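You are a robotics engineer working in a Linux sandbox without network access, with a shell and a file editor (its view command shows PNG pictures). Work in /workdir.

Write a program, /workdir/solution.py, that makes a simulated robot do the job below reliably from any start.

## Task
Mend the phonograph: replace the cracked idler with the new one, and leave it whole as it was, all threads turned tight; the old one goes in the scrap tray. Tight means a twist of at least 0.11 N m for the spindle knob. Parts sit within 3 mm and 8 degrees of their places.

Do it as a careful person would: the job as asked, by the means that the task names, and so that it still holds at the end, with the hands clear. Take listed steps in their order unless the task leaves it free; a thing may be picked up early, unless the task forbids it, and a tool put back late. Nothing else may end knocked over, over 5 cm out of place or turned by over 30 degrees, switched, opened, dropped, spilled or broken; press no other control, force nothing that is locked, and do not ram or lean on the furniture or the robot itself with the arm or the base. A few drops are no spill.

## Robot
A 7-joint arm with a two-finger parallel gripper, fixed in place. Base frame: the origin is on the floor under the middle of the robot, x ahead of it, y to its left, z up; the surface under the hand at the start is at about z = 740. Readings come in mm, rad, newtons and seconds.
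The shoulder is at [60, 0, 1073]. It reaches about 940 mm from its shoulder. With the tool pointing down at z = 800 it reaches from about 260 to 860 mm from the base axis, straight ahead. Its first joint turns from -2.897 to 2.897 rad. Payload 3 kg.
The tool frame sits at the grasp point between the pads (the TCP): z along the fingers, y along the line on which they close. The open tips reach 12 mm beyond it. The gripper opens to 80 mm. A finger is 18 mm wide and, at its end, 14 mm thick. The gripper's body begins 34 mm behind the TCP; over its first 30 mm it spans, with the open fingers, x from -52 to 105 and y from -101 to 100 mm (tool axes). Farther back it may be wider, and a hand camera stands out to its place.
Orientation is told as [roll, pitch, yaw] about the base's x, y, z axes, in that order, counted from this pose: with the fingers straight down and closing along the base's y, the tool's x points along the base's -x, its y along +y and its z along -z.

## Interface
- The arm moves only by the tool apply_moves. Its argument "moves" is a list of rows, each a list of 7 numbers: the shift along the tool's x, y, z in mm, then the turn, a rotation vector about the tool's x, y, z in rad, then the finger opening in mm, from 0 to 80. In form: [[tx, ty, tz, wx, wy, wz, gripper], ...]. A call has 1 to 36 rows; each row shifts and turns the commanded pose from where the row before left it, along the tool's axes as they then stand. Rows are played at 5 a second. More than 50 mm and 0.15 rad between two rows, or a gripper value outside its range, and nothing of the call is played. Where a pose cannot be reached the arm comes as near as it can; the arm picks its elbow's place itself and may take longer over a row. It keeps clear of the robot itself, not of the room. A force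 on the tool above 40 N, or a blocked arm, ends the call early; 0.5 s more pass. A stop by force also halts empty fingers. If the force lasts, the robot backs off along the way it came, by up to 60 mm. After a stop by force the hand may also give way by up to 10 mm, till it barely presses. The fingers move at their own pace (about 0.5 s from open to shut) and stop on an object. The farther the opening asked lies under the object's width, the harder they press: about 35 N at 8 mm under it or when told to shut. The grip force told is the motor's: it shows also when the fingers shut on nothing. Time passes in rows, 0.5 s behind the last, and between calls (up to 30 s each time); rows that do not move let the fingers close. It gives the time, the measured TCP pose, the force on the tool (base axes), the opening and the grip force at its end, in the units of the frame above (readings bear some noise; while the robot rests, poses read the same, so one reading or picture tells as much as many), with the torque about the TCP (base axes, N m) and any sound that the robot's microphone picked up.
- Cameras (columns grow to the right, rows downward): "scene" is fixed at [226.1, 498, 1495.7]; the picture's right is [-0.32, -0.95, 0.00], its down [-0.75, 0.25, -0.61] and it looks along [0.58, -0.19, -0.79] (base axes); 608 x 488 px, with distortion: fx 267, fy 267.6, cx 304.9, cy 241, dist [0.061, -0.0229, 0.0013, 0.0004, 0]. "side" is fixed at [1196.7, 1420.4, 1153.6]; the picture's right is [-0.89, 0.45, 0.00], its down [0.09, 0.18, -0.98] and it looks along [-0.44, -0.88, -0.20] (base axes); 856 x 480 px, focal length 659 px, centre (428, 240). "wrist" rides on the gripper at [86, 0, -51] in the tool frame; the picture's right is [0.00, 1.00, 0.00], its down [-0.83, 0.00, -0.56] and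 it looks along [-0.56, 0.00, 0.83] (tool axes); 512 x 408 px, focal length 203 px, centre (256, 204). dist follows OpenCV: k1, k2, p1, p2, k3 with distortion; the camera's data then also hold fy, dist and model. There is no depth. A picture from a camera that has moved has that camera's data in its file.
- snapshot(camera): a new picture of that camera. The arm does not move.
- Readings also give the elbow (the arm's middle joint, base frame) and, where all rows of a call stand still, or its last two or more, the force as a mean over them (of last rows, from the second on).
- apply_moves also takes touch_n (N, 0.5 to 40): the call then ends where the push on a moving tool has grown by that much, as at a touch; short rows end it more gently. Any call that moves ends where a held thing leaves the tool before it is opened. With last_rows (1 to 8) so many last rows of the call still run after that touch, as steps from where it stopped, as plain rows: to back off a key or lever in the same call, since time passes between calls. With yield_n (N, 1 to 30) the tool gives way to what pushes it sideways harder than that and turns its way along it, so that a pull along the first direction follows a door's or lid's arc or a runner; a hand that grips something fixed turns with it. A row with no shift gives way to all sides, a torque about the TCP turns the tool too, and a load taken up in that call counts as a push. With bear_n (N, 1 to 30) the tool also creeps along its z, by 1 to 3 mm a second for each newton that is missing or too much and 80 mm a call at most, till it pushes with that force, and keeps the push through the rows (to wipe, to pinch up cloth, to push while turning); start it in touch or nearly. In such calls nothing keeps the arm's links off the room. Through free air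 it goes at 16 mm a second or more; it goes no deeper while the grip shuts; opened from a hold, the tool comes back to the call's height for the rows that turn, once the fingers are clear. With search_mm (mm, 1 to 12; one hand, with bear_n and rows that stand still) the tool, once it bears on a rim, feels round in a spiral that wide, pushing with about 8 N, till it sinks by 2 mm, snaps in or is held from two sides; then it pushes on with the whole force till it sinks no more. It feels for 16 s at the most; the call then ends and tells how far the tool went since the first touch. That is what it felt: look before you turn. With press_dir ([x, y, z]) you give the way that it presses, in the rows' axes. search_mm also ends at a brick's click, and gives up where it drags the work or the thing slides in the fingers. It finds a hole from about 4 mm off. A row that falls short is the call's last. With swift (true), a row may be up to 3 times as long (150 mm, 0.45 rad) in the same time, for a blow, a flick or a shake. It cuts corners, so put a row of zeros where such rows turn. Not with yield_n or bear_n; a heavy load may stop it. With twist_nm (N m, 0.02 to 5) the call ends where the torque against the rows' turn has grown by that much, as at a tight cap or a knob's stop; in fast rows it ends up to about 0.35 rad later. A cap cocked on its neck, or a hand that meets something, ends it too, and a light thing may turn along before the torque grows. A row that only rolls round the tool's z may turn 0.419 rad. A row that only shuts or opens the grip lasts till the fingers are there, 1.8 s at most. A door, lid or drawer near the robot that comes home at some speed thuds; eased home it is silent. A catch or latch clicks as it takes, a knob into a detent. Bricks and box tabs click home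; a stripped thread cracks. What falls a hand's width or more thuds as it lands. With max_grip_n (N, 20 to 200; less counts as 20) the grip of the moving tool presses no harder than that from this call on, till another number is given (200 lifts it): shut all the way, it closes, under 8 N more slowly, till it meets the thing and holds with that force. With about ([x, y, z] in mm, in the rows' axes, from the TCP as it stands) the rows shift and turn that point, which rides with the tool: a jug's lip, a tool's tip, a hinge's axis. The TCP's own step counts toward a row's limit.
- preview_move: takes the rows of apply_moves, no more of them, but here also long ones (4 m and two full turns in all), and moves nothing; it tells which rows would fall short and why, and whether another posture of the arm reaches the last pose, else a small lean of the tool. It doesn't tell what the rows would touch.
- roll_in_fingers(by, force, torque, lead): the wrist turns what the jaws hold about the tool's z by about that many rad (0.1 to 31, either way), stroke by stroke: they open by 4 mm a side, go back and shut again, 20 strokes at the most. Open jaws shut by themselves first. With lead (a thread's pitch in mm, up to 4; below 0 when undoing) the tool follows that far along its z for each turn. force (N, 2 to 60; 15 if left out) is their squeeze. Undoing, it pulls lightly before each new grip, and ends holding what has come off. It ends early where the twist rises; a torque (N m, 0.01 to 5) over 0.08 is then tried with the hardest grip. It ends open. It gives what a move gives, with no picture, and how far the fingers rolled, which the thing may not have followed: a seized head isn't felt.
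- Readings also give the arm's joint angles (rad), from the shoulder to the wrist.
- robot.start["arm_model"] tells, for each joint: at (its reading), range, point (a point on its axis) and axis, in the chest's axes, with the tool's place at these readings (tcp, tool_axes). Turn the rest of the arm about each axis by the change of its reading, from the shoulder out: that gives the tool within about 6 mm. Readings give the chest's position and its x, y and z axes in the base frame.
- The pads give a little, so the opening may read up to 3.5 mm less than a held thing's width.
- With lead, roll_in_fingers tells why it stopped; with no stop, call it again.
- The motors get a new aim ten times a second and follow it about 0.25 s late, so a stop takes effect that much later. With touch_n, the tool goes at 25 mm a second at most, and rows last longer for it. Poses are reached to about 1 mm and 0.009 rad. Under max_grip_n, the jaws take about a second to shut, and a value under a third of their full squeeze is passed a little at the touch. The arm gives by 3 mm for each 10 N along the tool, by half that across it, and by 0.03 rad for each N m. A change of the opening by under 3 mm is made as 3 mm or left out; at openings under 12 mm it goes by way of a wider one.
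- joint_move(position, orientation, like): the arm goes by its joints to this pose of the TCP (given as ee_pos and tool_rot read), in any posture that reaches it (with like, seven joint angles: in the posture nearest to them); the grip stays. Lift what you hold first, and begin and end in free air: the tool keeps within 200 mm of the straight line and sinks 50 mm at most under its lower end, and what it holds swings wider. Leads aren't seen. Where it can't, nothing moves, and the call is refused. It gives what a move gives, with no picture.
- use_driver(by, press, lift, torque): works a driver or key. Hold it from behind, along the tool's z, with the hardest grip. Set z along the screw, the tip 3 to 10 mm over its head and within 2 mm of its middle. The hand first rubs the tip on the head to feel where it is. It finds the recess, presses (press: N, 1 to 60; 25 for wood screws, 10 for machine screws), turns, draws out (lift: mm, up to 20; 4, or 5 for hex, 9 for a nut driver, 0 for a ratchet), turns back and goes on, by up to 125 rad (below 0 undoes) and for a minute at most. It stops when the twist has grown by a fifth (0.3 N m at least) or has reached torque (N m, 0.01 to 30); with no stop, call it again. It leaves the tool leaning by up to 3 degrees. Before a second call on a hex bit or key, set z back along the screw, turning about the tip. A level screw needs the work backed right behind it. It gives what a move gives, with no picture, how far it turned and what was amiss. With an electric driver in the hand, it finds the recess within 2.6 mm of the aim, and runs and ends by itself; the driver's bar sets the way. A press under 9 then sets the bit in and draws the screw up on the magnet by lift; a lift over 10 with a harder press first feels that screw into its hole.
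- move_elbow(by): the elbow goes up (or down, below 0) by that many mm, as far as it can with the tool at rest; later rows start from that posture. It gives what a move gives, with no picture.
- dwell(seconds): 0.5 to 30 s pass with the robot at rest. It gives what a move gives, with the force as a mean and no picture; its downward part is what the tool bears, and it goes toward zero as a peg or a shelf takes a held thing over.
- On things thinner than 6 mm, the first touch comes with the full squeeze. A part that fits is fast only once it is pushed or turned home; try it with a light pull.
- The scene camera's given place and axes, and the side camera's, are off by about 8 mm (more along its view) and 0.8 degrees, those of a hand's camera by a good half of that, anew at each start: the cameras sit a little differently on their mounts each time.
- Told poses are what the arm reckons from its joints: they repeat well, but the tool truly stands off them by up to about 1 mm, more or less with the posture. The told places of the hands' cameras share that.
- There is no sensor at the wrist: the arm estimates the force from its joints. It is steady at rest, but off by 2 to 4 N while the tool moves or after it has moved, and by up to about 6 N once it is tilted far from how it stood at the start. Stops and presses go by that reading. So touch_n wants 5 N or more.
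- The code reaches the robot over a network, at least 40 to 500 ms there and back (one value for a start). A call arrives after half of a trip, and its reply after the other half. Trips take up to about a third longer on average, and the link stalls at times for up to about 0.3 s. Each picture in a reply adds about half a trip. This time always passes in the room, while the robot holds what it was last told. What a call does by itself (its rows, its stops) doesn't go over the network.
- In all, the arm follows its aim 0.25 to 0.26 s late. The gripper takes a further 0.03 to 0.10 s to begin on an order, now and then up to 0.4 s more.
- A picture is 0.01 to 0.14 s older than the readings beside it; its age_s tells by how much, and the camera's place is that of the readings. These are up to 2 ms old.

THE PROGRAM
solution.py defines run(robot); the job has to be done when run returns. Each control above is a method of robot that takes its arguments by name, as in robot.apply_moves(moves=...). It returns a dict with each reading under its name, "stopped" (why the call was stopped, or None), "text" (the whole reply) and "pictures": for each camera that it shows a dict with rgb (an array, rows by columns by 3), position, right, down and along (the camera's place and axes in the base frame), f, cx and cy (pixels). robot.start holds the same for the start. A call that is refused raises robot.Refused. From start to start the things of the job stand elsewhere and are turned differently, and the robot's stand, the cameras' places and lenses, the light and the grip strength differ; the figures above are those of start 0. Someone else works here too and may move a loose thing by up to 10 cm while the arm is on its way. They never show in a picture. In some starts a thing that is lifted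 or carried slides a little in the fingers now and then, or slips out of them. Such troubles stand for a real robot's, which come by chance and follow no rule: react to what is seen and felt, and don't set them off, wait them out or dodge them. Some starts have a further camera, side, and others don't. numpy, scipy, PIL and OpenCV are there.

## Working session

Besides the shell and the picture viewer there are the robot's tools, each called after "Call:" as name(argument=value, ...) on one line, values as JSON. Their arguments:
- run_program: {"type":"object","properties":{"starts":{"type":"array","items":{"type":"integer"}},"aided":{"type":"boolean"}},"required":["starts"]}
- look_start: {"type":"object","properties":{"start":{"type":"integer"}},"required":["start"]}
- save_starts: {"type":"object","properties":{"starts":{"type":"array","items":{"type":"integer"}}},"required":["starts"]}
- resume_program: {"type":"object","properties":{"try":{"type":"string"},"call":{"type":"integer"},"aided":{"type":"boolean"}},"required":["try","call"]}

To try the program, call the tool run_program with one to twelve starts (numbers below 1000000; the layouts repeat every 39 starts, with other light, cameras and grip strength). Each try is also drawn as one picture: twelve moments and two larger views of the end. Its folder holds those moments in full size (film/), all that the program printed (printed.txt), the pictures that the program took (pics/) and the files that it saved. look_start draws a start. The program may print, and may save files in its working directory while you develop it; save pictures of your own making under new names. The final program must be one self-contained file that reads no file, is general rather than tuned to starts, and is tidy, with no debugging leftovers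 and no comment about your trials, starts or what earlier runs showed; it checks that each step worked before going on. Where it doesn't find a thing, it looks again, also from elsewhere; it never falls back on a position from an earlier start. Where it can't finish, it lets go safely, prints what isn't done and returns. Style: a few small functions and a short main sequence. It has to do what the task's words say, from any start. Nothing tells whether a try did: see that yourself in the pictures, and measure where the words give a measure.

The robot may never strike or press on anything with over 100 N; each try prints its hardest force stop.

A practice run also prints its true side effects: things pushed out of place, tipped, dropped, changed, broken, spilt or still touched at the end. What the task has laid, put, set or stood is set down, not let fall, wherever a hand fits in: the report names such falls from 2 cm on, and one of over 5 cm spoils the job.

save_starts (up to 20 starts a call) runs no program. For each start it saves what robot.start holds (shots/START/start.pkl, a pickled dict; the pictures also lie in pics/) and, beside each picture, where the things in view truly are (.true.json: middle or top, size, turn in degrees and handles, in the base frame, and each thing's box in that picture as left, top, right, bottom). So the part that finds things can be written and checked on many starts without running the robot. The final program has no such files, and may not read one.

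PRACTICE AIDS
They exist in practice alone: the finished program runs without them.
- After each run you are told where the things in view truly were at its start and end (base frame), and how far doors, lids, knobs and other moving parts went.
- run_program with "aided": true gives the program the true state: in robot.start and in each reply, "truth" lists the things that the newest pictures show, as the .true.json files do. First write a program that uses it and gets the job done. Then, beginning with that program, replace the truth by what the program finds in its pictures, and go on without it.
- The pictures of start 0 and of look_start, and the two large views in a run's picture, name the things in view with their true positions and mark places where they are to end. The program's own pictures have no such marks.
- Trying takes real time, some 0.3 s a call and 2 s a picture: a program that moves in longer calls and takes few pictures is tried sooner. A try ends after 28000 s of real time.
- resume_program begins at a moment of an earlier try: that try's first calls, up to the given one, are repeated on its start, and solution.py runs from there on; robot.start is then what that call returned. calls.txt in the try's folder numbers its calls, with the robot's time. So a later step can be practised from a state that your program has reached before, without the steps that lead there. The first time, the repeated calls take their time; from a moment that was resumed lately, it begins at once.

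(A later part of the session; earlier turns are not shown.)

```bash
cd /workdir && cat src/d_view* src/e_bench*
```

```text
# ---------------------------------------------------------------- seeing

class View:
    """A picture of the hand camera. `mount` corrects the camera's told place and axes."""

    def __init__(self, picture, tcp, axes, opening, mount):
        self.picture, self.tcp, self.axes, self.opening = picture, tcp, axes, opening
        r, g, b = cv2.split(cv2.GaussianBlur(picture["rgb"].astype(np.float32), (0, 0), 0.7))
        self.cues = {"light": np.log((r + g) / 2 + 8), "red": (r - g) / (r + g + 20), "warm": (r - b) / (r + b + 20)}
        self.middle = np.array([picture["cx"], picture["cy"]]) - 0.5
        self.remount(mount)

    def remount(self, mount):
        told = Rotation.from_matrix(np.array([self.picture[k] for k in ("right", "down", "along")], float).T)
        self.eye = np.array(self.picture["position"]) + told.apply(mount[:3])
        self.frame = (told * Rotation.from_rotvec(mount[3:])).as_matrix()

    def pixels(self, points):
        local = (points - self.eye) @ self.frame
        return local[..., :2] / np.maximum(local[..., 2:], 1.0) * self.picture["f"] + self.middle

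    def on_plane(self, pixels, z):
        rays = np.insert((pixels - self.middle) / self.picture["f"], 2, 1.0, axis=-1) @ self.frame.T
        return self.eye + rays * ((z - self.eye[2]) / rays[..., 2])[..., None]

    def shows(self, points):
        """Which points lie in the picture and are not behind the hand."""
        size = np.array(self.picture["rgb"].shape[1::-1])
        seen = (abs(self.pixels(points) - size / 2) < size / 2 - 3).all(-1)
        eye, local = (self.eye - self.tcp) @ self.axes, (points - self.tcp) @ self.axes
        for face in (9, -9):
            share = (eye[0] - face) / np.maximum(eye[0] - local[..., :1], 1e-6)
            _, y, z = np.moveaxis(eye + (local - eye) * share, -1, 0)
            depth = abs(y) - self.opening / 2
            finger = (z < TIPS + 2) & (depth > -2) & (depth < np.interp(z, [-20, -3], [29, 16]))
            seen &= (share[..., 0] > 1) | ~(finger | (z < -25))
        return seen

    def read(self, cue, points):
        """The cue at these points; NaN where they are not seen."""
        values = map_coordinates(self.cues[cue], np.moveaxis(self.pixels(points), -1, 0)[::-1], order=1)
        return np.where(self.shows(points), values, np.nan)

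    def outline(self, rim, places, count):
        """Points on a rim's outline for each place, and the outward directions there."""
        outward = circle(1.0, 0.0, count)
        facing = (self.eye - places) @ outward.T > rim.radius
        return places[:, None] + rim.radius * outward + np.where(facing, rim.low, rim.high)[..., None] * UP, outward

    def match(self, rims, places):
        """How well the rims show at each place: 1 or more is a good match."""
        scores = np.full(len(places), np.inf)
        for rim in rims:
            alive = np.flatnonzero(scores > 0.2)
            for batch in np.array_split(alive, len(alive) // 8000 + 1) if len(alive) else []:
                points, outward = self.outline(rim, places[batch], 20)
                step = self.read(rim.cue, points - rim.margin * outward) - self.read(rim.cue, points + rim.margin * outward)
                step, seen = abs(step) if rim.either_way else step, np.isfinite(step).sum(1)
                weaker = np.take_along_axis(np.sort(step / rim.contrast), np.outer(seen, [1, 2]) // 5, axis=1)
                scores[batch] = np.minimum(scores[batch], np.where(seen > 12, weaker.mean(1), 0))
        return scores

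    def edge(self, rim, place, reach):
        """The pixels of the innermost clear edge within `reach` of the rim, and the rim's heights there."""
        points, outward = self.outline(rim, place[None], 90)
        across = np.linspace(-reach, reach, 41)
        lines = points[0][:, None] + outward[:, None] * across[:, None]
        slope = cv2.GaussianBlur(-np.gradient(self.read(rim.cue, lines), across, axis=1) / rim.contrast, (7, 1), 1.5)
        inner = slope[:, 1:-1]
        peaks = (inner >= slope[:, :-2]) & (inner > slope[:, 2:]) & (inner > np.maximum(0.1, 0.5 * slope.max(1))[:, None])
        found = lines[np.arange(len(lines)), peaks.argmax(1) + 1][peaks.any(1)]
        return self.pixels(found), found[:, 2] - place[2]

    def measure(self, part, place):
        """Fit the part's first rim near a place. None if it does not fit."""
        rim = part.rims[0]
        for reach in (rim.margin, 2.0):
            pixels, heights = self.edge(rim, place, reach)
            if len(pixels) < 30:
                return None
            points = self.on_plane(pixels, place[2] + heights)
            fit = least_squares(lambda v: np.append(apart(points, v) - v[2], v[2] - rim.radius),
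                                [*place[:2], rim.radius], loss="cauchy", f_scale=0.3)
            place = at_height(fit.x, place[2])
        return place if (abs(fit.fun) < 0.8).sum() > 25 and abs(fit.x[2] - rim.radius) < 1.2 + 0.02 * rim.radius else None

    def find(self, part, places):
        """The part's place, searched among these. None if it is not there."""
        places = places[self.shows(places + part.rims[0].high * UP)]
        scores = self.match(part.rims, places)
        return self.measure(part, places[scores.argmax()]) if len(places) and scores.max() > 0.6 else None


def calibrate(views, platter):
    """Fit the camera's mount and the platter's place to the mat's edge, seen from several sides."""
    rim, spread = PLATTER.rims[0], np.array([4, 4, 4, 0.01, 0.01, 0.01])
    values = np.array([0, 0, 0, 0, 0, 0, *platter[:2], rim.radius])
    near = np.concatenate([grid(platter + dz * UP, 21, 3) for dz in range(-16, 17, 4)])
    places = [near[view.match([replace(rim, margin=3.5)], near).argmax()] for view in views]

    def misfit(values):
        for view in views:
            view.remount(values[:6])
        gaps = [apart(view.on_plane(pixels, platter[2] + heights), values[6:8]) - values[8]
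                for view, (pixels, heights) in zip(views, edges)]
        return np.concatenate([*gaps, 0.5 * values[:6] / spread, 3 * (values[8:] - rim.radius)])

    for reach in (7.0, 5.0, 3.0, 2.0):
        edges = [view.edge(rim, place, reach) for view, place in zip(views, places)]
        fit = least_squares(misfit, values, loss="soft_l1", f_scale=0.3, x_scale=[*spread, 1, 1, 1])
        values, places = fit.x, [at_height(fit.x[6:], platter[2])] * len(views)
    if (abs(misfit(values)) < 0.6).sum() < 45 * len(views):
        raise Trouble("the pictures of the platter do not agree")
    return values[:6], places[0]


def find_case_yaw(view, origin, yaws):
    """The turn about the spindle at which the light deck best fits inside its darker border."""
    outlines = [Box(CASE_MIDDLE, 0.0, CASE_HALF - CASE_BORDER + grow).outline() for grow in (-4, -1.5, 1.5, 4)]

    def contrast(yaw):
        turn = Rotation.from_euler("z", yaw)
        return np.dot([1, 2, -2, -1], [np.nanmean(view.read("light", origin + turn.apply(line))) for line in outlines])

    return max(yaws, key=contrast)


def find_board(view, case):
    """The board that the case stands on, and the points within it where something else shows."""
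    points = grid(case.middle + BOARD * UP, 500, 5)
    colours = np.stack([view.read(cue, points) for cue in ("red", "warm", "light")], 1)
    outside = -case.depth(points)
    colours -= np.nanmedian(colours[(outside > 15) & (outside < 90)], axis=0)
    bare = ((colours > [-0.04, -0.07, -0.8]) & (colours < [0.04, 0.07, 0.4])).all(1)
    side = int(np.sqrt(len(points)))
    mask = cv2.morphologyEx((bare | (outside < 30)).reshape(side, side).astype(np.uint8), cv2.MORPH_OPEN, np.ones((5, 5)))
    labels = cv2.connectedComponents(mask)[1].ravel()
    board = Box.around(points[bare & (outside > 60) & (labels == labels[len(points) // 2])], points[0, 2])
    return board, points[~bare & (outside > 30) & (board.depth(points) > 15)]


def find_tray(view, board):
    """The rim of the red tray, if it shows whole."""
    rim = board.middle[2] - BOARD + TRAY_RIM
    blobs = cv2.findContours((view.cues["red"] > 0.35).astype(np.uint8), cv2.RETR_EXTERNAL, cv2.CHAIN_APPROX_SIMPLE)[0]
    for blob in sorted(blobs, key=cv2.contourArea, reverse=True)[:5]:
        hulls = [view.on_plane(cv2.convexHull(blob)[:, 0], z)[:, :2].astype(np.float32) for z in (rim, board.middle[2])]
        area, shared = cv2.intersectConvexConvex(*hulls)
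        tray = Box.around(shared[:, 0], rim) if area > 0 else None
        if tray and abs(np.sort(tray.half) - TRAY_HALF).max() < 7 and board.depth(tray.middle) > -150:
            return tray
    return None


# ---------------------------------------------------------------- the bench

class Bench:
    """Where things are, as far as they have been seen, and where the hand fits among them."""

    def __init__(self, view, platter):
        self.places, self.tray = {}, None
        self.note_case(view, platter - PLATTER.seat, np.arange(-np.pi, np.pi, 0.008))
        self.places = {part: self.seats[part] for part in (KNOB, PLATTER, CAP, OLD_IDLER)}
        self.board, self.clutter = find_board(view, self.case)
        self.near_edge = self.board.outline()[:, 0].min()       # the leaflet stands on this side

    def note_case(self, view, origin, yaws):
        """Put the case round this foot of the spindle; what is mounted goes with it."""
        mounted = list(filter(self.mounted, self.places))
        yaw = find_case_yaw(view, origin, yaws)
        turn = Rotation.from_euler("z", yaw)
        self.origin, self.case = origin, Box(origin + turn.apply(CASE_MIDDLE), yaw, CASE_HALF)
        self.fittings = np.concatenate([origin + turn.apply(FITTINGS), self.case.outline()])
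        self.seats = {part: origin + turn.apply(part.seat) for part in PARTS}
        self.places.update({part: self.seats[part] for part in mounted})

    def spot_case(self, view):
        """The case is light and may slide: follow it by its platter or, with that off, by the spindle's bearing."""
        mark = PLATTER if self.mounted(PLATTER) else BEARING
        expected = self.origin + mark.seat
        for reach in (12, 130) if view.shows(expected + circle(mark.radius)).mean() > 0.7 else ():
            place = view.find(mark, grid(expected, reach, mark.rims[0].margin * 2 / 3))
            if place is not None:
                return self.note_case(view, place - mark.seat, self.case.yaw + np.arange(-1, 1, 0.005) * reach / 200)

    def spot(self, part, view, reach):
        """Note where a view shows a part: on its shaft, or lying within reach of the hand. False if it does not."""
        seat = self.seats[part]
        place = view.find(part, np.linspace(seat, seat + THREAD * UP, 4) if part is KNOB else grid(seat, 3, 1.5))
        if place is None:
            place = view.find(part, self.resting_places(part, view.tcp, reach))
        if place is None:
            return False
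        self.places[part] = place
        if self.mounted(part) and part in (OLD_IDLER, NEW_IDLER):
            self.seats.update({other: at_height(place, self.seats[other][2]) for other in (NEW_IDLER, CAP)})
        return True

    def spot_tray(self, view):
        tray = find_tray(view, self.board)
        self.tray = tray or self.tray
        return tray is not None

    @property
    def tray_floor(self):
        return self.tray.middle + (TRAY_FLOOR - TRAY_RIM) * UP

    def mounted(self, part):
        place, seat = self.places.get(part), self.seats[part]
        return place is not None and apart(place, seat) < 4 and place[2] > seat[2] - 1

    def obstacles(self, but=None):
        """Points on the tops of all things."""
        tops = [circle(*top) + place for part, place in self.places.items() if part is not but for top in part.tops]
        return np.concatenate([self.fittings, *tops] + ([self.tray.outline()] if self.tray else []))

    def resting_places(self, part, middle, reach):
        """The places round a middle where a part could lie."""
        points = grid(middle, reach, part.rims[0].margin * 2 / 3)
        heights = np.where(self.board.depth(points) > 0, BOARD, TABLE)
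        heights[self.case.depth(points) > 0] = 0.0
        if self.tray:
            heights[self.tray.depth(points) > 0] = TRAY_FLOOR
        points[:, 2] = self.case.middle[2] + heights
        if part is not PLATTER and PLATTER in self.places:
            points[apart(points, self.places[PLATTER]) < PLATTER.radius, 2] = self.places[PLATTER][2] + PLATTER.tops[0][1]
        return points[apart(points, self.seats[part]) > part.radius + 2]

    def free_spot(self, part):
        """A clear spot near a part's seat: on the deck for the small inner parts, else on the board."""
        floor = self.board if part in (KNOB, PLATTER) else self.case
        spots = grid(floor.middle, floor.half.max(), 5)
        spots = spots[(floor.depth(spots) > 40) & ((self.case.depth(spots) > 0) == (floor is self.case))]
        gaps = KDTree(np.concatenate([self.obstacles(but=part), self.clutter])[:, :2]).query(spots[:, :2])[0]
        faults = [2 * (max(part.radius + 22, 62) - gaps), part.radius + 10 - floor.depth(spots),
                  apart(spots, SHOULDER) - 750, self.near_edge + 110 - spots[:, 0]]
        cost = apart(spots, self.seats[part]) + 5 * np.maximum(faults, 0).sum(0)
        if gaps[cost.argmin()] < part.radius + 10:
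            raise Trouble(f"there is no room to put the {part.name} down")
        return spots[cost.argmin()]

    def passing_height(self, start, goal, held, lean):
        """The height at which the hand and its load pass over everything between two places."""
        obstacles = self.obstacles()
        gaps = KDTree(line([start, goal])[:, :2]).query(obstacles[:, :2])[0]
        below, wide = (held.hold + 2 * lean * held.radius, max(70, held.radius + 15)) if held else (0, 70)
        under_fingers, under_body = (obstacles[gaps < reach, 2].max(initial=self.board.middle[2]) for reach in (wide, 125))
        return max(under_fingers + TIPS + below + 40 * lean, under_body - 32 + 105 * lean) + 12

    def perch(self, place):
        """A place high above the bench, near the given one, where the upright hand is at ease."""
        x, y, _ = SHOULDER + (place - SHOULDER) * min(1.0, 760 / apart(place, SHOULDER))
        return np.array([max(x, self.near_edge + 110), y, self.case.middle[2] + 130])

    def best_yaw(self, part, place, lean, shunned=()):
        """The cost, TCP and yaw of the best way to hold a part at a place with this lean."""
        obstacles = self.obstacles(but=part)
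        distances = apart(obstacles, place)
        obstacles = obstacles[(distances > part.radius) & (distances < 160) & (obstacles[:, 2] > place[2] + 1)]
        usual = bearing(self.seats[PLATTER])
        options = []
        for yaw in np.unique(np.clip(usual + np.arange(-3, 5, 0.1), *(bearing(place) + np.array(YAW_SPAN)))):
            axes = tool_axes(attitude(yaw, lean))
            tcp = place + (part.hold + 3) * UP - axes[:, 2] * (TIPS + (9 * np.sin(lean) - 3) / np.cos(lean))
            wrist, camera = wrist_of(tcp, axes), tcp + 105 * axes[:, 0]
            faults = [9 - hand_clearance(tcp, axes, part.width + SPARE, obstacles),
                      0.4 * (np.linalg.norm(wrist - SHOULDER) - EASY_REACH),
                      0.2 * (self.near_edge - min(wrist[0], camera[0]))]
            cost = (np.maximum(faults, 0) ** 2).sum() + 4 * (lean > 0) + 10 * lean + abs(yaw - usual)
            options.append((cost + sum(30 for other in shunned if abs(yaw - other) < 0.25), tcp, yaw))
        return min(options, key=lambda option: option[0])

    def hand_pose(self, part, place, leans, shunned, for_seat=False):
        """The best TCP, yaw and lean for a part at a place; for_seat wants a lean that also suits its seat."""
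        options = []
        for lean in leans:
            cost, tcp, yaw = self.best_yaw(part, place, lean, shunned)
            options.append((cost + (self.best_yaw(part, self.seats[part], lean)[0] if for_seat else 0), tcp, yaw, lean))
        return min(options, key=lambda option: option[0])[1:]
```

```bash
cd /workdir && cat src/f_job*
```

```text
# ---------------------------------------------------------------- looking and handling

class Hands:
    """Finds, takes and puts down parts."""

    def __init__(self, robot):
        self.arm = Arm(robot)
        self.mount = np.zeros(6)
        self.bench = None
        self.bad_yaws = []
        self.lean = 0.0     # with which the held part was taken

    def look(self):
        arm = self.arm
        picture = arm.robot.snapshot(camera="wrist")["pictures"]["wrist"]
        return View(picture, arm.position, tool_axes(arm.measured_angles()), arm.width, self.mount)

    def lookouts(self, first):
        """Views from above a place, and then from all over the board."""
        bench = self.bench
        places = [first] + sorted((bench.board.middle + [0, y, 0] for y in (-260, 0, 260)), key=lambda p: apart(p, first))
        for place in map(bench.perch, places):
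            for turn in (0.0, np.pi):
                self.travel(place, bearing(place) + turn)
                yield self.look()

    def seek(self, part, first):
        self.bench.places.pop(part, None)
        if not any(self.bench.spot(part, view, 230) for view in self.lookouts(first)):
            raise Trouble(f"the {part.name} is not to be seen")

    def seek_tray(self, first):
        if not any(self.bench.spot_tray(view) for view in self.lookouts(first)):
            raise Trouble("the scrap tray is not to be seen")

    def inspect(self, part):
        """Look at the part that should be under the hand, and seek it if it is not."""
        view = self.look()
        if self.bench.mounted(part):
            self.bench.spot_case(view)
        if not self.bench.spot(part, view, 120):
            self.seek(part, self.bench.places[part])

    def pass_over(self, goal, yaw, lean=0.0, opening=None):
        """Go over everything to above a goal."""
        arm = self.arm
        height = max(goal[2], self.bench.passing_height(arm.aim, goal, arm.held, max(lean, arm.lean)))
        arm.rise(height, step=10 if arm.held else None)
        turned = abs(yaw - arm.angles[2]) > 1.0
        arm.move(at_height(goal, height), yaw, lean, opening)
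        if turned:
            arm.raise_elbow()

    def travel(self, goal, yaw, lean=0.0, opening=None):
        self.pass_over(goal, yaw, lean, opening)
        if self.lower(goal) > 3:
            self.bad_yaws.append(yaw)
            raise Trouble("something is in the hand's way")

    def lower(self, goal, beyond=0.0, step=5.0):
        """Down to a goal or a little beyond, by feel where anything is near. Returns how far above it that ends."""
        arm, z = self.arm, goal[2] - beyond
        free = max(z, self.bench.passing_height(goal, goal, arm.held, arm.lean))
        if arm.aim[2] > free + 5:
            arm.move(at_height(goal, free))
        if arm.aim[2] > z + 0.5:
            arm.follow(0.6)
            if arm.feel(z, step=step, over=goal) and arm.aim[2] > goal[2] + 3:
                arm.feel(z, step=step)      # the force reading is rough: an early touch is tried twice
        return arm.position[2] - goal[2]

    def touch_top(self, top):
        """The height of a thing's top, felt with the shut fingers."""
        self.arm.move(top + (TIPS + 10) * UP, opening=0)
        if not self.arm.feel(top[2] + TIPS - 15, step=2.5):
            raise Trouble("nothing was felt where the knob should be")
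        height = self.arm.position[2] - TIPS
        self.arm.rise(height + TIPS + 10)
        return height

    def approach(self, part):
        """Come over a part, ready to take it, and look again, since it may have been moved. Returns the TCP for it."""
        arm, bench = self.arm, self.bench
        if part not in bench.places:
            self.seek(part, arm.position)
        for _ in range(5):
            place = bench.places[part]
            tcp, yaw, self.lean = bench.hand_pose(part, place, LEANS, self.bad_yaws, for_seat=part is not KNOB)
            self.travel(tcp + 30 * UP, yaw, self.lean, part.width + SPARE)
            self.inspect(part)
            if np.linalg.norm(bench.places[part] - place) < 5 and apart(arm.aim, tcp) < 5:
                return tcp + bench.places[part] - place
        raise Trouble(f"the {part.name} keeps moving")

    def grip(self, part, tcp):
        arm = self.arm
        self.lower(tcp + 12 * UP)
        if self.lower(tcp) > 2.5:
            self.bad_yaws.append(arm.angles[2])
            raise Trouble(f"the fingers did not get round the {part.name}")
        arm.grip(0)
        if abs(arm.width - part.width) > 3:
            raise Trouble(f"the fingers did not close on the {part.name}")

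    def lift(self, part):
        """Lift the gripped part clear of what it was on."""
        arm = self.arm
        clear = arm.aim[2] + 10 + (part.shaft if self.bench.mounted(part) else 0)
        if not arm.pull(16):
            raise Trouble(f"the {part.name} does not come off")
        del self.bench.places[part]
        arm.held = part
        arm.rise(clear, step=6)

    def release(self, place):
        part, self.arm.held = self.arm.held, None
        self.bench.places[part] = place
        self.arm.grip(part.width + SPARE)

    def set_down(self, place, leans):
        """Stand the held part on a flat place and let go."""
        arm = self.arm
        tcp, yaw, lean = self.bench.hand_pose(arm.held, place, leans, self.bad_yaws)
        self.pass_over(tcp, yaw, lean)
        if not -6 < self.lower(tcp, beyond=9) < 12:
            self.bad_yaws.append(yaw)
            self.bench.clutter = np.append(self.bench.clutter, [place], axis=0)
            raise Trouble(f"the {arm.held.name} did not come to stand")
        self.release(place)

    def park(self, part):
        self.set_down(self.bench.free_spot(part), [self.lean])

    def slip_on(self, part):
        """Bring the held part over its shaft and let it down as far as it goes lightly."""
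        arm, bench = self.arm, self.bench
        tcp, yaw, lean = bench.hand_pose(part, bench.seats[part], [self.lean], self.bad_yaws)
        self.travel(tcp + (part.shaft + 6) * UP, yaw, lean)
        height, most = self.lower(tcp, beyond=6, step=3), part.slack
        if height > most:
            arm.search()
            height, most = self.lower(at_height(arm.aim, tcp[2]), beyond=6, step=3), min(most + 4, height - 2.5)
        if not -3 < height <= most:
            raise Trouble(f"the {part.name} does not go on its shaft")

    def confirm(self, part):
        """Back off and see that a part is on its shaft."""
        self.arm.rise(self.arm.aim[2] + 35)
        self.inspect(part)
        if not self.bench.mounted(part):
            raise Trouble(f"the {part.name} is not in its place")

    def let_go(self):
        """Put down whatever is held and get the hand clear."""
        arm = self.arm
        for _ in range(3):
            with suppress(Trouble):
                if arm.held:
                    self.park(arm.held)
        arm.held = None
        with suppress(Trouble):
            if arm.opening < arm.width - 1:
                arm.grip(min(80.0, arm.width + SPARE))
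            perch = self.bench.perch(arm.aim) if self.bench else at_height(arm.aim, LOOKOUT_HEIGHT)
            arm.rise(perch[2])
            arm.move(perch, arm.angles[2])


# ---------------------------------------------------------------- the steps

def find_platter(hands):
    """A view of the whole table, and the rough place of the platter in it."""
    hands.arm.rise(LOOKOUT_HEIGHT)
    for x, y in LOOKOUTS:
        hands.arm.move([x, y, LOOKOUT_HEIGHT], 0.0, opening=80)
        view = hands.look()
        place = view.find(PLATTER, grid([x + 30, y, TABLE_TOP - TABLE + PLATTER.seat[2]], 320, 4))
        if place is not None:
            return view, place
    raise Trouble("the phonograph is not to be seen")


def survey(hands):
    """Find the phonograph, true the camera on its platter, and find the tray and the new idler."""
    arm = hands.arm
    overview, platter = find_platter(hands)
    arm.move(platter + 180 * UP, bearing(platter) + 1.5)
    views = [overview, hands.look()]
    arm.move(platter + 95 * UP)
    for turn in (3.1, 1.4, -0.3, -1.9):
        arm.roll(bearing(platter) + turn - arm.angles[2])
        views.append(hands.look())
    platter = calibrate(views, platter)[1]
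    knob_top = platter + (KNOB.seat[2] + KNOB.height - PLATTER.seat[2]) * UP
    platter[2] += hands.touch_top(knob_top) - knob_top[2]
    hands.mount, platter = calibrate(views, platter)
    bench = hands.bench = Bench(overview, platter)
    beside = bench.case.middle + [0, 230, 0]
    if not bench.spot_tray(overview):
        hands.seek_tray(beside)
    if not bench.spot(NEW_IDLER, overview, 400):
        hands.seek(NEW_IDLER, beside)


def turn_knob(hands, z, way, opening=0.0, **options):
    """One stroke of the wrist from grip height z, following the thread; way 1 undoes, -1 does up."""
    arm, axis = hands.arm, hands.bench.seats[KNOB]
    start, end = (bearing(axis) + np.array(YAW_SPAN))[::way]
    arm.grip(KNOB.width + SPARE)
    arm.follow(0.3)
    arm.roll(start - arm.angles[2], rise=z - arm.aim[2])
    arm.follow(0.3)
    arm.move(at_height(axis, z), start)
    arm.grip(opening)
    arm.roll(end - start, rise=way * STROKE_RISE, **options)


def unscrew(hands):
    """Turn the knob until a light pull lifts it."""
    arm, seat = hands.arm, hands.bench.seats[KNOB]
    low, top = seat[2] + KNOB.hold + TIPS, seat + KNOB.height * UP
    hands.lean = 0.0
    hands.pass_over(top + (TIPS + 20) * UP, bearing(seat) + YAW_SPAN[0])
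    undone = max(0.0, hands.touch_top(top + THREAD * UP) - top[2])
    for z in low + np.arange(undone, THREAD + 4, STROKE_RISE):
        turn_knob(hands, z, 1)
        if z > low + THREAD - 1.5 * STROKE_RISE and not arm.feel(z + 7, step=1.5):
            return
    raise Trouble("the knob does not come off its thread")


def take(hands, part):
    tcp = hands.approach(part)
    if part is KNOB and hands.bench.mounted(KNOB):
        unscrew(hands)
    else:
        hands.grip(part, tcp)
    hands.lift(part)


def put_aside(hands, part):
    take(hands, part)
    hands.park(part)


def scrap(hands, part):
    arm, bench = hands.arm, hands.bench
    take(hands, part)
    hands.pass_over(*bench.hand_pose(part, bench.tray_floor, LEANS, hands.bad_yaws))
    if not bench.spot_tray(hands.look()):
        hands.seek_tray(bench.tray.middle)
    hands.set_down(bench.tray_floor, LEANS)
    arm.rise(arm.aim[2] + 70)
    bench.spot_tray(hands.look())
    hands.inspect(part)
    if bench.tray.depth(bench.places[part]) < 15:
        raise Trouble(f"the {part.name} is not in the tray")


def put_on(hands, part):
    take(hands, part)
    hands.slip_on(part)
    hands.release(hands.bench.seats[part])
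    hands.confirm(part)


def press_on(hands, part):
    """Put the cap on its post and press until it snaps home; if need be, once more with the shut fingers."""
    arm, bench = hands.arm, hands.bench
    if bench.mounted(part):
        hands.approach(part)
    if not bench.mounted(part):
        take(hands, part)
        hands.slip_on(part)
        snapped = arm.press(18) or arm.press(29)
        hands.release(bench.seats[part])
        hands.confirm(part)
        if snapped:
            return
    top = bench.seats[part] + part.height * UP
    hands.touch_top(top)
    arm.feel(top[2], step=2.5)
    snapped = arm.press(33)
    arm.rise(top[2] + TIPS + 15)
    if not snapped and hands.touch_top(top) > top[2] + 1.2:
        raise Trouble("the cap does not snap home")


def screw_on(hands, part):
    """Start the knob on its thread, run it down with a light grip, and turn it tight."""
    arm, bench = hands.arm, hands.bench
    low = bench.seats[part][2] + part.hold + TIPS
    take(hands, part)
    if hands.lean:
        raise Trouble("the knob has to be taken with the hand upright")
    hands.slip_on(part)
    arm.roll(bearing(arm.aim) + YAW_SPAN[0] - arm.angles[2], bear_n=5)
    hands.release(bench.seats[part])
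    hands.confirm(part)
    turn_knob(hands, low + THREAD, -1, bear_n=5)
    for z in np.arange(low + THREAD - STROKE_RISE, low + STROKE_RISE / 2, -STROKE_RISE):
        turn_knob(hands, z, -1, opening=part.width - 2)
    arm.grip(part.width + SPARE)
    arm.roll(2.7)
    arm.move(at_height(bench.seats[part], low), arm.angles[2])
    tight = any(arm.tighten(6.0, TIGHT, PITCH) for _ in range(4))
    arm.rise(low + 25)
    top = bench.seats[part] + part.height * UP
    if abs(hands.touch_top(top) - top[2]) > 1.5 or not tight:
        raise Trouble("the knob is not screwed down tight")


def persist(hands, step, *parts):
    """Do a step; where it goes wrong, get clear and begin it anew."""
    hands.bad_yaws.clear()
    for attempt in range(1, TRIES + 1):
        try:
            if attempt > 1 and hands.bench:
                hands.bench.spot_case(next(hands.lookouts(hands.bench.origin)))
            return step(hands, *parts)
        except (Trouble, hands.arm.robot.Refused) as trouble:
            print(f"{trouble}; " + ("trying again" if attempt < TRIES else "giving up"))
            hands.let_go()
    raise Trouble


def run(robot):
    hands = Hands(robot)
    steps = [("find the phonograph, the tray and the new idler", survey),
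             ("unscrew the knob", put_aside, KNOB),
             ("lift off the platter", put_aside, PLATTER),
             ("pull off the cap", put_aside, CAP),
             ("put the cracked idler in the scrap tray", scrap, OLD_IDLER),
             ("fit the new idler", put_on, NEW_IDLER),
             ("press the cap home", press_on, CAP),
             ("put the platter back", put_on, PLATTER),
             ("screw the knob on tight", screw_on, KNOB)]
    for index, (_, *step) in enumerate(steps):
        try:
            persist(hands, *step)
        except Trouble:
            print("Not done: " + "; ".join(name for name, *_ in steps[index:]) + ".")
            return
    hands.let_go()
    print("The phonograph is mended.")
```

Call:
run_program(starts=[10,20,13,41,43,45,46,47,50,51,53,55], aided=true)

```text
start 10: the program ran to its end; ended at 569 s after 330 calls; force stops 0; side effects: none; picture: runs/022_start10/film.png
truly, at the start (base frame, mm): phonograph case middle [709.0, 198.0, 797.0], turned 89.0 degrees; new idler middle [767.0, 385.0, 753.0], turned 90.0 degrees; phonograph platter middle [704.0, 158.0, 814.0], turned 89.0 degrees; spindle knob middle [704.0, 158.0, 844.0], turned 89.0 degrees; scrap tray top [697.0, 505.0, 753.0], turned 90.0 degrees; phonograph leaflet middle [472.0, 175.0, 873.0], turned 90.0 degrees; scrap tray middle [697.0, 505.0, 761.0], turned 90.0 degrees
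truly, at the end (base frame, mm): phonograph case middle [708.0, 197.0, 797.0], turned 89.0 degrees; new idler middle [744.0, 198.0, 797.0], turned 155.0 degrees; phonograph platter middle [702.0, 157.0, 814.0], turned 85.0 degrees; spindle knob middle [702.0, 157.0, 850.0], turned -140.0 degrees; cracked idler middle [696.0, 506.0, 757.0], turned -70.0 degrees; scrap tray top [697.0, 505.0, 753.0], turned 90.0 degrees; project board middle [737.0, 175.0, 744.0], turned 90.0 degrees; phonograph leaflet middle [472.0, 175.0, 873.0], turned 90.0 degrees; scrap tray middle [697.0, 505.0, 761.0], turned 90.0 degrees
row 1 steps farther than a row can; nothing moved; trying again
the spindle knob does not go on its shaft; trying again
row 1 steps farther than a row can; nothing moved; trying again
row 1 steps farther than a row can; nothing moved; trying again
row 1 steps farther than a row can; nothing moved; giving up
Not done: screw the knob on tight.

start 20: the program ran to its end; ended at 663 s after 351 calls; force stops 0; side effects: none; picture: runs/022_start20/film.png
truly, at the start (base frame, mm): phonograph case middle [816.0, 68.0, 797.0], turned 90.0 degrees; new idler middle [817.0, 285.0, 753.0], turned 90.0 degrees; phonograph platter middle [811.0, 28.0, 814.0], turned 90.0 degrees; spindle knob middle [811.0, 28.0, 844.0], turned 90.0 degrees; scrap tray top [747.0, 405.0, 753.0], turned 90.0 degrees; phonograph leaflet middle [522.0, 75.0, 873.0], turned 90.0 degrees
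truly, at the end (base frame, mm): phonograph case middle [815.0, 69.0, 797.0], turned 90.0 degrees; new idler middle [852.0, 71.0, 797.0], turned 62.0 degrees; phonograph platter middle [811.0, 29.0, 814.0], turned 90.0 degrees; spindle knob middle [810.0, 29.0, 850.0], turned -151.0 degrees; cracked idler middle [746.0, 405.0, 757.0], turned 110.0 degrees; scrap tray top [747.0, 405.0, 753.0], turned 90.0 degrees; project board middle [787.0, 75.0, 744.0], turned 90.0 degrees; phonograph leaflet middle [522.0, 75.0, 873.0], turned 90.0 degrees; scrap tray middle [747.0, 405.0, 761.0], turned 90.0 degrees
row 1 steps farther than a row can; nothing moved; trying again
row 1 steps farther than a row can; nothing moved; trying again
row 1 steps farther than a row can; nothing moved; trying again
row 1 steps farther than a row can; nothing moved; trying again
row 1 steps farther than a row can; nothing moved; giving up
Not done: screw the knob on tight.

start 13: the program ran to its end; ended at 576 s after 351 calls; force stops 0; side effects: none; picture: runs/022_start13/film.png
truly, at the start (base frame, mm): phonograph case middle [739.0, 131.0, 797.0], turned 89.0 degrees; new idler middle [767.0, 335.0, 753.0], turned 90.0 degrees; phonograph platter middle [733.0, 91.0, 814.0], turned 89.0 degrees; spindle knob middle [733.0, 91.0, 844.0], turned 89.0 degrees; scrap tray top [697.0, 455.0, 753.0], turned 90.0 degrees; phonograph leaflet middle [472.0, 125.0, 873.0], turned 90.0 degrees
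truly, at the end (base frame, mm): phonograph case middle [738.0, 131.0, 797.0], turned 89.0 degrees; new idler middle [775.0, 132.0, 797.0], turned 174.0 degrees; phonograph platter middle [733.0, 91.0, 814.0], turned 88.0 degrees; spindle knob middle [732.0, 91.0, 850.0], turned -144.0 degrees; cracked idler middle [696.0, 454.0, 757.0], turned -133.0 degrees; scrap tray top [697.0, 455.0, 753.0], turned 90.0 degrees; project board middle [737.0, 125.0, 744.0], turned 90.0 degrees; phonograph leaflet middle [472.0, 125.0, 873.0], turned 90.0 degrees; scrap tray middle [697.0, 455.0, 761.0], turned 90.0 degrees
row 1 steps farther than a row can; nothing moved; trying again
row 1 steps farther than a row can; nothing moved; trying again
row 1 steps farther than a row can; nothing moved; trying again
row 1 steps farther than a row can; nothing moved; trying again
row 1 steps farther than a row can; nothing moved; giving up
Not done: screw the knob on tight.

start 41: the program ran to its end; ended at 525 s after 333 calls; force stops 0; side effects: none; picture: runs/022_start41/film.png
truly, at the start (base frame, mm): phonograph case middle [661.0, 134.0, 797.0], turned 87.0 degrees; new idler middle [667.0, 335.0, 753.0], turned 90.0 degrees; phonograph platter middle [654.0, 95.0, 814.0], turned 87.0 degrees; spindle knob middle [654.0, 95.0, 844.0], turned 87.0 degrees; scrap tray top [597.0, 455.0, 753.0], turned 90.0 degrees; phonograph leaflet middle [372.0, 125.0, 873.0], turned 90.0 degrees; project board middle [637.0, 125.0, 744.0], turned 90.0 degrees; scrap tray middle [597.0, 455.0, 761.0], turned 90.0 degrees
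truly, at the end (base frame, mm): phonograph case middle [660.0, 134.0, 797.0], turned 87.0 degrees; new idler middle [697.0, 134.0, 797.0], turned 175.0 degrees; phonograph platter middle [653.0, 94.0, 814.0], turned 87.0 degrees; spindle knob middle [653.0, 94.0, 850.0], turned -145.0 degrees; cracked idler middle [596.0, 454.0, 757.0], turned 41.0 degrees; scrap tray top [597.0, 455.0, 753.0], turned 90.0 degrees; project board middle [637.0, 125.0, 744.0], turned 90.0 degrees; phonograph leaflet middle [372.0, 125.0, 873.0], turned 90.0 degrees; scrap tray middle [597.0, 455.0, 761.0], turned 90.0 degrees
row 1 steps farther than a row can; nothing moved; trying again
row 1 steps farther than a row can; nothing moved; trying again
row 1 steps farther than a row can; nothing moved; trying again
row 1 steps farther than a row can; nothing moved; trying again
row 1 steps farther than a row can; nothing moved; giving up
Not done: screw the knob on tight.

start 43: the program ran to its end; ended at 558 s after 311 calls; force stops 0; side effects: none; picture: runs/022_start43/film.png
truly, at the start (base frame, mm): phonograph case middle [704.0, 187.0, 797.0], turned 83.0 degrees; new idler middle [717.0, 385.0, 753.0], turned 90.0 degrees; phonograph platter middle [694.0, 148.0, 814.0], turned 83.0 degrees; spindle knob middle [694.0, 148.0, 844.0], turned 83.0 degrees; scrap tray top [647.0, 505.0, 753.0], turned 90.0 degrees; phonograph leaflet middle [422.0, 175.0, 873.0], turned 90.0 degrees
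truly, at the end (base frame, mm): phonograph case middle [701.0, 185.0, 797.0], turned 82.0 degrees; new idler middle [737.0, 182.0, 797.0], turned 180.0 degrees; phonograph platter middle [690.0, 146.0, 814.0], turned 84.0 degrees; spindle knob middle [690.0, 147.0, 850.0], turned -141.0 degrees; cracked idler middle [646.0, 505.0, 757.0], turned 112.0 degrees; scrap tray top [647.0, 505.0, 753.0], turned 90.0 degrees; project board middle [687.0, 175.0, 744.0], turned 90.0 degrees; phonograph leaflet middle [422.0, 175.0, 873.0], turned 90.0 degrees; scrap tray middle [647.0, 505.0, 761.0], turned 90.0 degrees
row 1 steps farther than a row can; nothing moved; trying again
the spindle knob does not go on its shaft; trying again
row 1 steps farther than a row can; nothing moved; trying again
the spindle knob does not go on its shaft; trying again
row 1 steps farther than a row can; nothing moved; giving up
Not done: screw the knob on tight.

start 45: the program ran to its end; ended at 626 s after 363 calls; force stops 0; side effects: none; picture: runs/022_start45/film.png
truly, at the start (base frame, mm): phonograph case middle [610.0, 197.0, 797.0], turned 88.0 degrees; new idler middle [667.0, 385.0, 753.0], turned 90.0 degrees; phonograph platter middle [603.0, 157.0, 814.0], turned 88.0 degrees; spindle knob middle [603.0, 157.0, 844.0], turned 88.0 degrees; scrap tray top [597.0, 505.0, 753.0], turned 90.0 degrees; phonograph leaflet middle [372.0, 175.0, 873.0], turned 90.0 degrees; project board middle [637.0, 175.0, 744.0], turned 90.0 degrees
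truly, at the end (base frame, mm): phonograph case middle [607.0, 196.0, 797.0], turned 87.0 degrees; new idler middle [643.0, 196.0, 797.0], turned -179.0 degrees; phonograph platter middle [600.0, 157.0, 814.0], turned 86.0 degrees; spindle knob middle [599.0, 157.0, 850.0], turned -138.0 degrees; cracked idler middle [596.0, 505.0, 757.0], turned 151.0 degrees; scrap tray top [597.0, 505.0, 753.0], turned 90.0 degrees; project board middle [637.0, 175.0, 744.0], turned 90.0 degrees; phonograph leaflet middle [372.0, 175.0, 873.0], turned 90.0 degrees; scrap tray middle [597.0, 505.0, 761.0], turned 90.0 degrees
the cracked idler slipped out of the fingers; trying again
row 1 steps farther than a row can; nothing moved; trying again
row 1 steps farther than a row can; nothing moved; trying again
row 1 steps farther than a row can; nothing moved; trying again
row 1 steps farther than a row can; nothing moved; trying again
row 1 steps farther than a row can; nothing moved; giving up
Not done: screw the knob on tight.

start 46: the program ran to its end; ended at 612 s after 339 calls; force stops 0; side effects: none; picture: runs/022_start46/film.png
truly, at the start (base frame, mm): phonograph case middle [626.0, 231.0, 797.0], turned 96.0 degrees; new idler middle [667.0, 435.0, 753.0], turned 90.0 degrees; phonograph platter middle [625.0, 190.0, 814.0], turned 96.0 degrees; spindle knob middle [625.0, 190.0, 844.0], turned 96.0 degrees; scrap tray top [597.0, 555.0, 753.0], turned 90.0 degrees; phonograph leaflet middle [372.0, 225.0, 873.0], turned 90.0 degrees
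truly, at the end (base frame, mm): phonograph case middle [625.0, 229.0, 797.0], turned 95.0 degrees; new idler middle [661.0, 235.0, 797.0], turned -178.0 degrees; phonograph platter middle [623.0, 189.0, 814.0], turned 93.0 degrees; spindle knob middle [623.0, 189.0, 850.0], turned -136.0 degrees; cracked idler middle [595.0, 555.0, 757.0], turned 112.0 degrees; scrap tray top [597.0, 555.0, 753.0], turned 90.0 degrees; project board middle [637.0, 225.0, 744.0], turned 90.0 degrees; phonograph leaflet middle [372.0, 225.0, 873.0], turned 90.0 degrees; scrap tray middle [597.0, 555.0, 761.0], turned 90.0 degrees
row 1 steps farther than a row can; nothing moved; trying again
row 1 steps farther than a row can; nothing moved; trying again
row 1 steps farther than a row can; nothing moved; trying again
row 1 steps farther than a row can; nothing moved; trying again
row 1 steps farther than a row can; nothing moved; giving up
Not done: screw the knob on tight.

start 47: the program ran to its end; ended at 557 s after 339 calls; force stops 0; side effects: none; picture: runs/022_start47/film.png
truly, at the start (base frame, mm): phonograph case middle [635.0, 285.0, 797.0], turned 99.0 degrees; new idler middle [667.0, 485.0, 753.0], turned 90.0 degrees; phonograph platter middle [636.0, 245.0, 814.0], turned 99.0 degrees; spindle knob middle [636.0, 245.0, 844.0], turned 99.0 degrees; scrap tray top [597.0, 605.0, 753.0], turned 90.0 degrees; phonograph leaflet middle [372.0, 275.0, 873.0], turned 90.0 degrees; project board middle [637.0, 275.0, 744.0], turned 90.0 degrees
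truly, at the end (base frame, mm): phonograph case middle [634.0, 284.0, 797.0], turned 99.0 degrees; new idler middle [671.0, 292.0, 797.0], turned -178.0 degrees; phonograph platter middle [635.0, 243.0, 814.0], turned 95.0 degrees; spindle knob middle [635.0, 244.0, 850.0], turned -131.0 degrees; cracked idler middle [598.0, 606.0, 757.0], turned -72.0 degrees; scrap tray top [597.0, 605.0, 753.0], turned 90.0 degrees; project board middle [637.0, 275.0, 744.0], turned 90.0 degrees; phonograph leaflet middle [372.0, 275.0, 873.0], turned 90.0 degrees; scrap tray middle [597.0, 605.0, 761.0], turned 90.0 degrees
row 1 steps farther than a row can; nothing moved; trying again
row 1 steps farther than a row can; nothing moved; trying again
row 1 steps farther than a row can; nothing moved; trying again
row 1 steps farther than a row can; nothing moved; trying again
row 1 steps farther than a row can; nothing moved; giving up
Not done: screw the knob on tight.

start 50: the program ran to its end; ended at 523 s after 333 calls; force stops 0; side effects: none; picture: runs/022_start50/film.png
truly, at the start (base frame, mm): phonograph case middle [737.0, 75.0, 797.0], turned 90.0 degrees; new idler middle [767.0, 285.0, 753.0], turned 90.0 degrees; phonograph platter middle [732.0, 35.0, 814.0], turned 90.0 degrees; spindle knob middle [732.0, 35.0, 844.0], turned 90.0 degrees; scrap tray top [697.0, 405.0, 753.0], turned 90.0 degrees; phonograph leaflet middle [472.0, 75.0, 873.0], turned 90.0 degrees
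truly, at the end (base frame, mm): phonograph case middle [737.0, 75.0, 797.0], turned 90.0 degrees; new idler middle [773.0, 77.0, 797.0], turned 165.0 degrees; phonograph platter middle [732.0, 35.0, 814.0], turned 89.0 degrees; spindle knob middle [732.0, 35.0, 850.0], turned -149.0 degrees; cracked idler middle [696.0, 405.0, 757.0], turned -127.0 degrees; scrap tray top [697.0, 405.0, 753.0], turned 90.0 degrees; project board middle [737.0, 75.0, 744.0], turned 90.0 degrees; phonograph leaflet middle [472.0, 75.0, 873.0], turned 90.0 degrees; scrap tray middle [697.0, 405.0, 761.0], turned 90.0 degrees
row 1 steps farther than a row can; nothing moved; trying again
row 1 steps farther than a row can; nothing moved; trying again
row 1 steps farther than a row can; nothing moved; trying again
row 1 steps farther than a row can; nothing moved; trying again
row 1 steps farther than a row can; nothing moved; giving up
Not done: screw the knob on tight.

start 51: the program ran to its end; ended at 525 s after 329 calls; force stops 0; side effects: none; picture: runs/022_start51/film.png
truly, at the start (base frame, mm): phonograph case middle [610.0, 174.0, 797.0], turned 88.0 degrees; new idler middle [667.0, 385.0, 753.0], turned 90.0 degrees; phonograph platter middle [603.0, 134.0, 814.0], turned 88.0 degrees; spindle knob middle [603.0, 134.0, 844.0], turned 88.0 degrees; scrap tray top [597.0, 505.0, 753.0], turned 90.0 degrees; phonograph leaflet middle [372.0, 175.0, 873.0], turned 90.0 degrees
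truly, at the end (base frame, mm): phonograph case middle [608.0, 173.0, 797.0], turned 87.0 degrees; new idler middle [645.0, 173.0, 797.0], turned 169.0 degrees; phonograph platter middle [601.0, 132.0, 814.0], turned 86.0 degrees; spindle knob middle [601.0, -36.0, 757.0], turned -7.0 degrees; cracked idler middle [597.0, 504.0, 757.0], turned 111.0 degrees; scrap tray top [597.0, 505.0, 753.0], turned 90.0 degrees; project board middle [637.0, 175.0, 744.0], turned 90.0 degrees; phonograph leaflet middle [372.0, 175.0, 873.0], turned 90.0 degrees
row 1 steps farther than a row can; nothing moved; trying again
row 1 steps farther than a row can; nothing moved; trying again
row 1 steps farther than a row can; nothing moved; trying again
row 1 steps farther than a row can; nothing moved; trying again
the spindle knob does not go on its shaft; giving up
Not done: screw the knob on tight.

start 53: the program ran to its end; ended at 632 s after 360 calls; force stops 0; side effects: none; picture: runs/022_start53/film.png
truly, at the start (base frame, mm): phonograph case middle [615.0, 272.0, 797.0], turned 90.0 degrees; new idler middle [667.0, 485.0, 753.0], turned 90.0 degrees; phonograph platter middle [610.0, 232.0, 814.0], turned 90.0 degrees; spindle knob middle [610.0, 232.0, 844.0], turned 90.0 degrees; scrap tray top [597.0, 605.0, 753.0], turned 90.0 degrees; phonograph leaflet middle [372.0, 275.0, 873.0], turned 90.0 degrees; project board middle [637.0, 275.0, 744.0], turned 90.0 degrees
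truly, at the end (base frame, mm): phonograph case middle [614.0, 271.0, 797.0], turned 89.0 degrees; new idler middle [650.0, 273.0, 797.0], turned -152.0 degrees; phonograph platter middle [608.0, 232.0, 814.0], turned 94.0 degrees; spindle knob middle [608.0, 232.0, 850.0], turned -132.0 degrees; cracked idler middle [595.0, 606.0, 757.0], turned -71.0 degrees; scrap tray top [597.0, 605.0, 753.0], turned 90.0 degrees; project board middle [637.0, 275.0, 744.0], turned 90.0 degrees; phonograph leaflet middle [372.0, 275.0, 873.0], turned 90.0 degrees; scrap tray middle [597.0, 605.0, 761.0], turned 90.0 degrees
row 1 steps farther than a row can; nothing moved; trying again
row 1 steps farther than a row can; nothing moved; trying again
row 1 steps farther than a row can; nothing moved; trying again
row 1 steps farther than a row can; nothing moved; trying again
row 1 steps farther than a row can; nothing moved; giving up
Not done: screw the knob on tight.

start 55: the program ran to its end; ended at 622 s after 338 calls; force stops 0; side effects: none; picture: runs/022_start55/film.png
truly, at the start (base frame, mm): phonograph case middle [741.0, 170.0, 797.0], turned 90.0 degrees; new idler middle [770.0, 380.0, 753.0], turned 90.0 degrees; phonograph platter middle [736.0, 130.0, 814.0], turned 90.0 degrees; spindle knob middle [736.0, 130.0, 844.0], turned 90.0 degrees; scrap tray top [699.0, 499.0, 753.0], turned 90.0 degrees
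truly, at the end (base frame, mm): phonograph case middle [740.0, 169.0, 797.0], turned 90.0 degrees; new idler middle [777.0, 171.0, 797.0], turned -110.0 degrees; phonograph platter middle [735.0, 129.0, 814.0], turned 90.0 degrees; spindle knob middle [735.0, 129.0, 850.0], turned -144.0 degrees; cracked idler middle [698.0, 500.0, 757.0], turned -71.0 degrees; scrap tray top [699.0, 499.0, 753.0], turned 90.0 degrees; project board middle [741.0, 170.0, 744.0], turned 90.0 degrees; phonograph leaflet middle [472.0, 175.0, 873.0], turned 90.0 degrees; scrap tray middle [699.0, 499.0, 761.0], turned 90.0 degrees
row 1 steps farther than a row can; nothing moved; trying again
row 1 steps farther than a row can; nothing moved; trying again
row 1 steps farther than a row can; nothing moved; trying again
row 1 steps farther than a row can; nothing moved; trying again
row 1 steps farther than a row can; nothing moved; giving up
Not done: screw the knob on tight.
```

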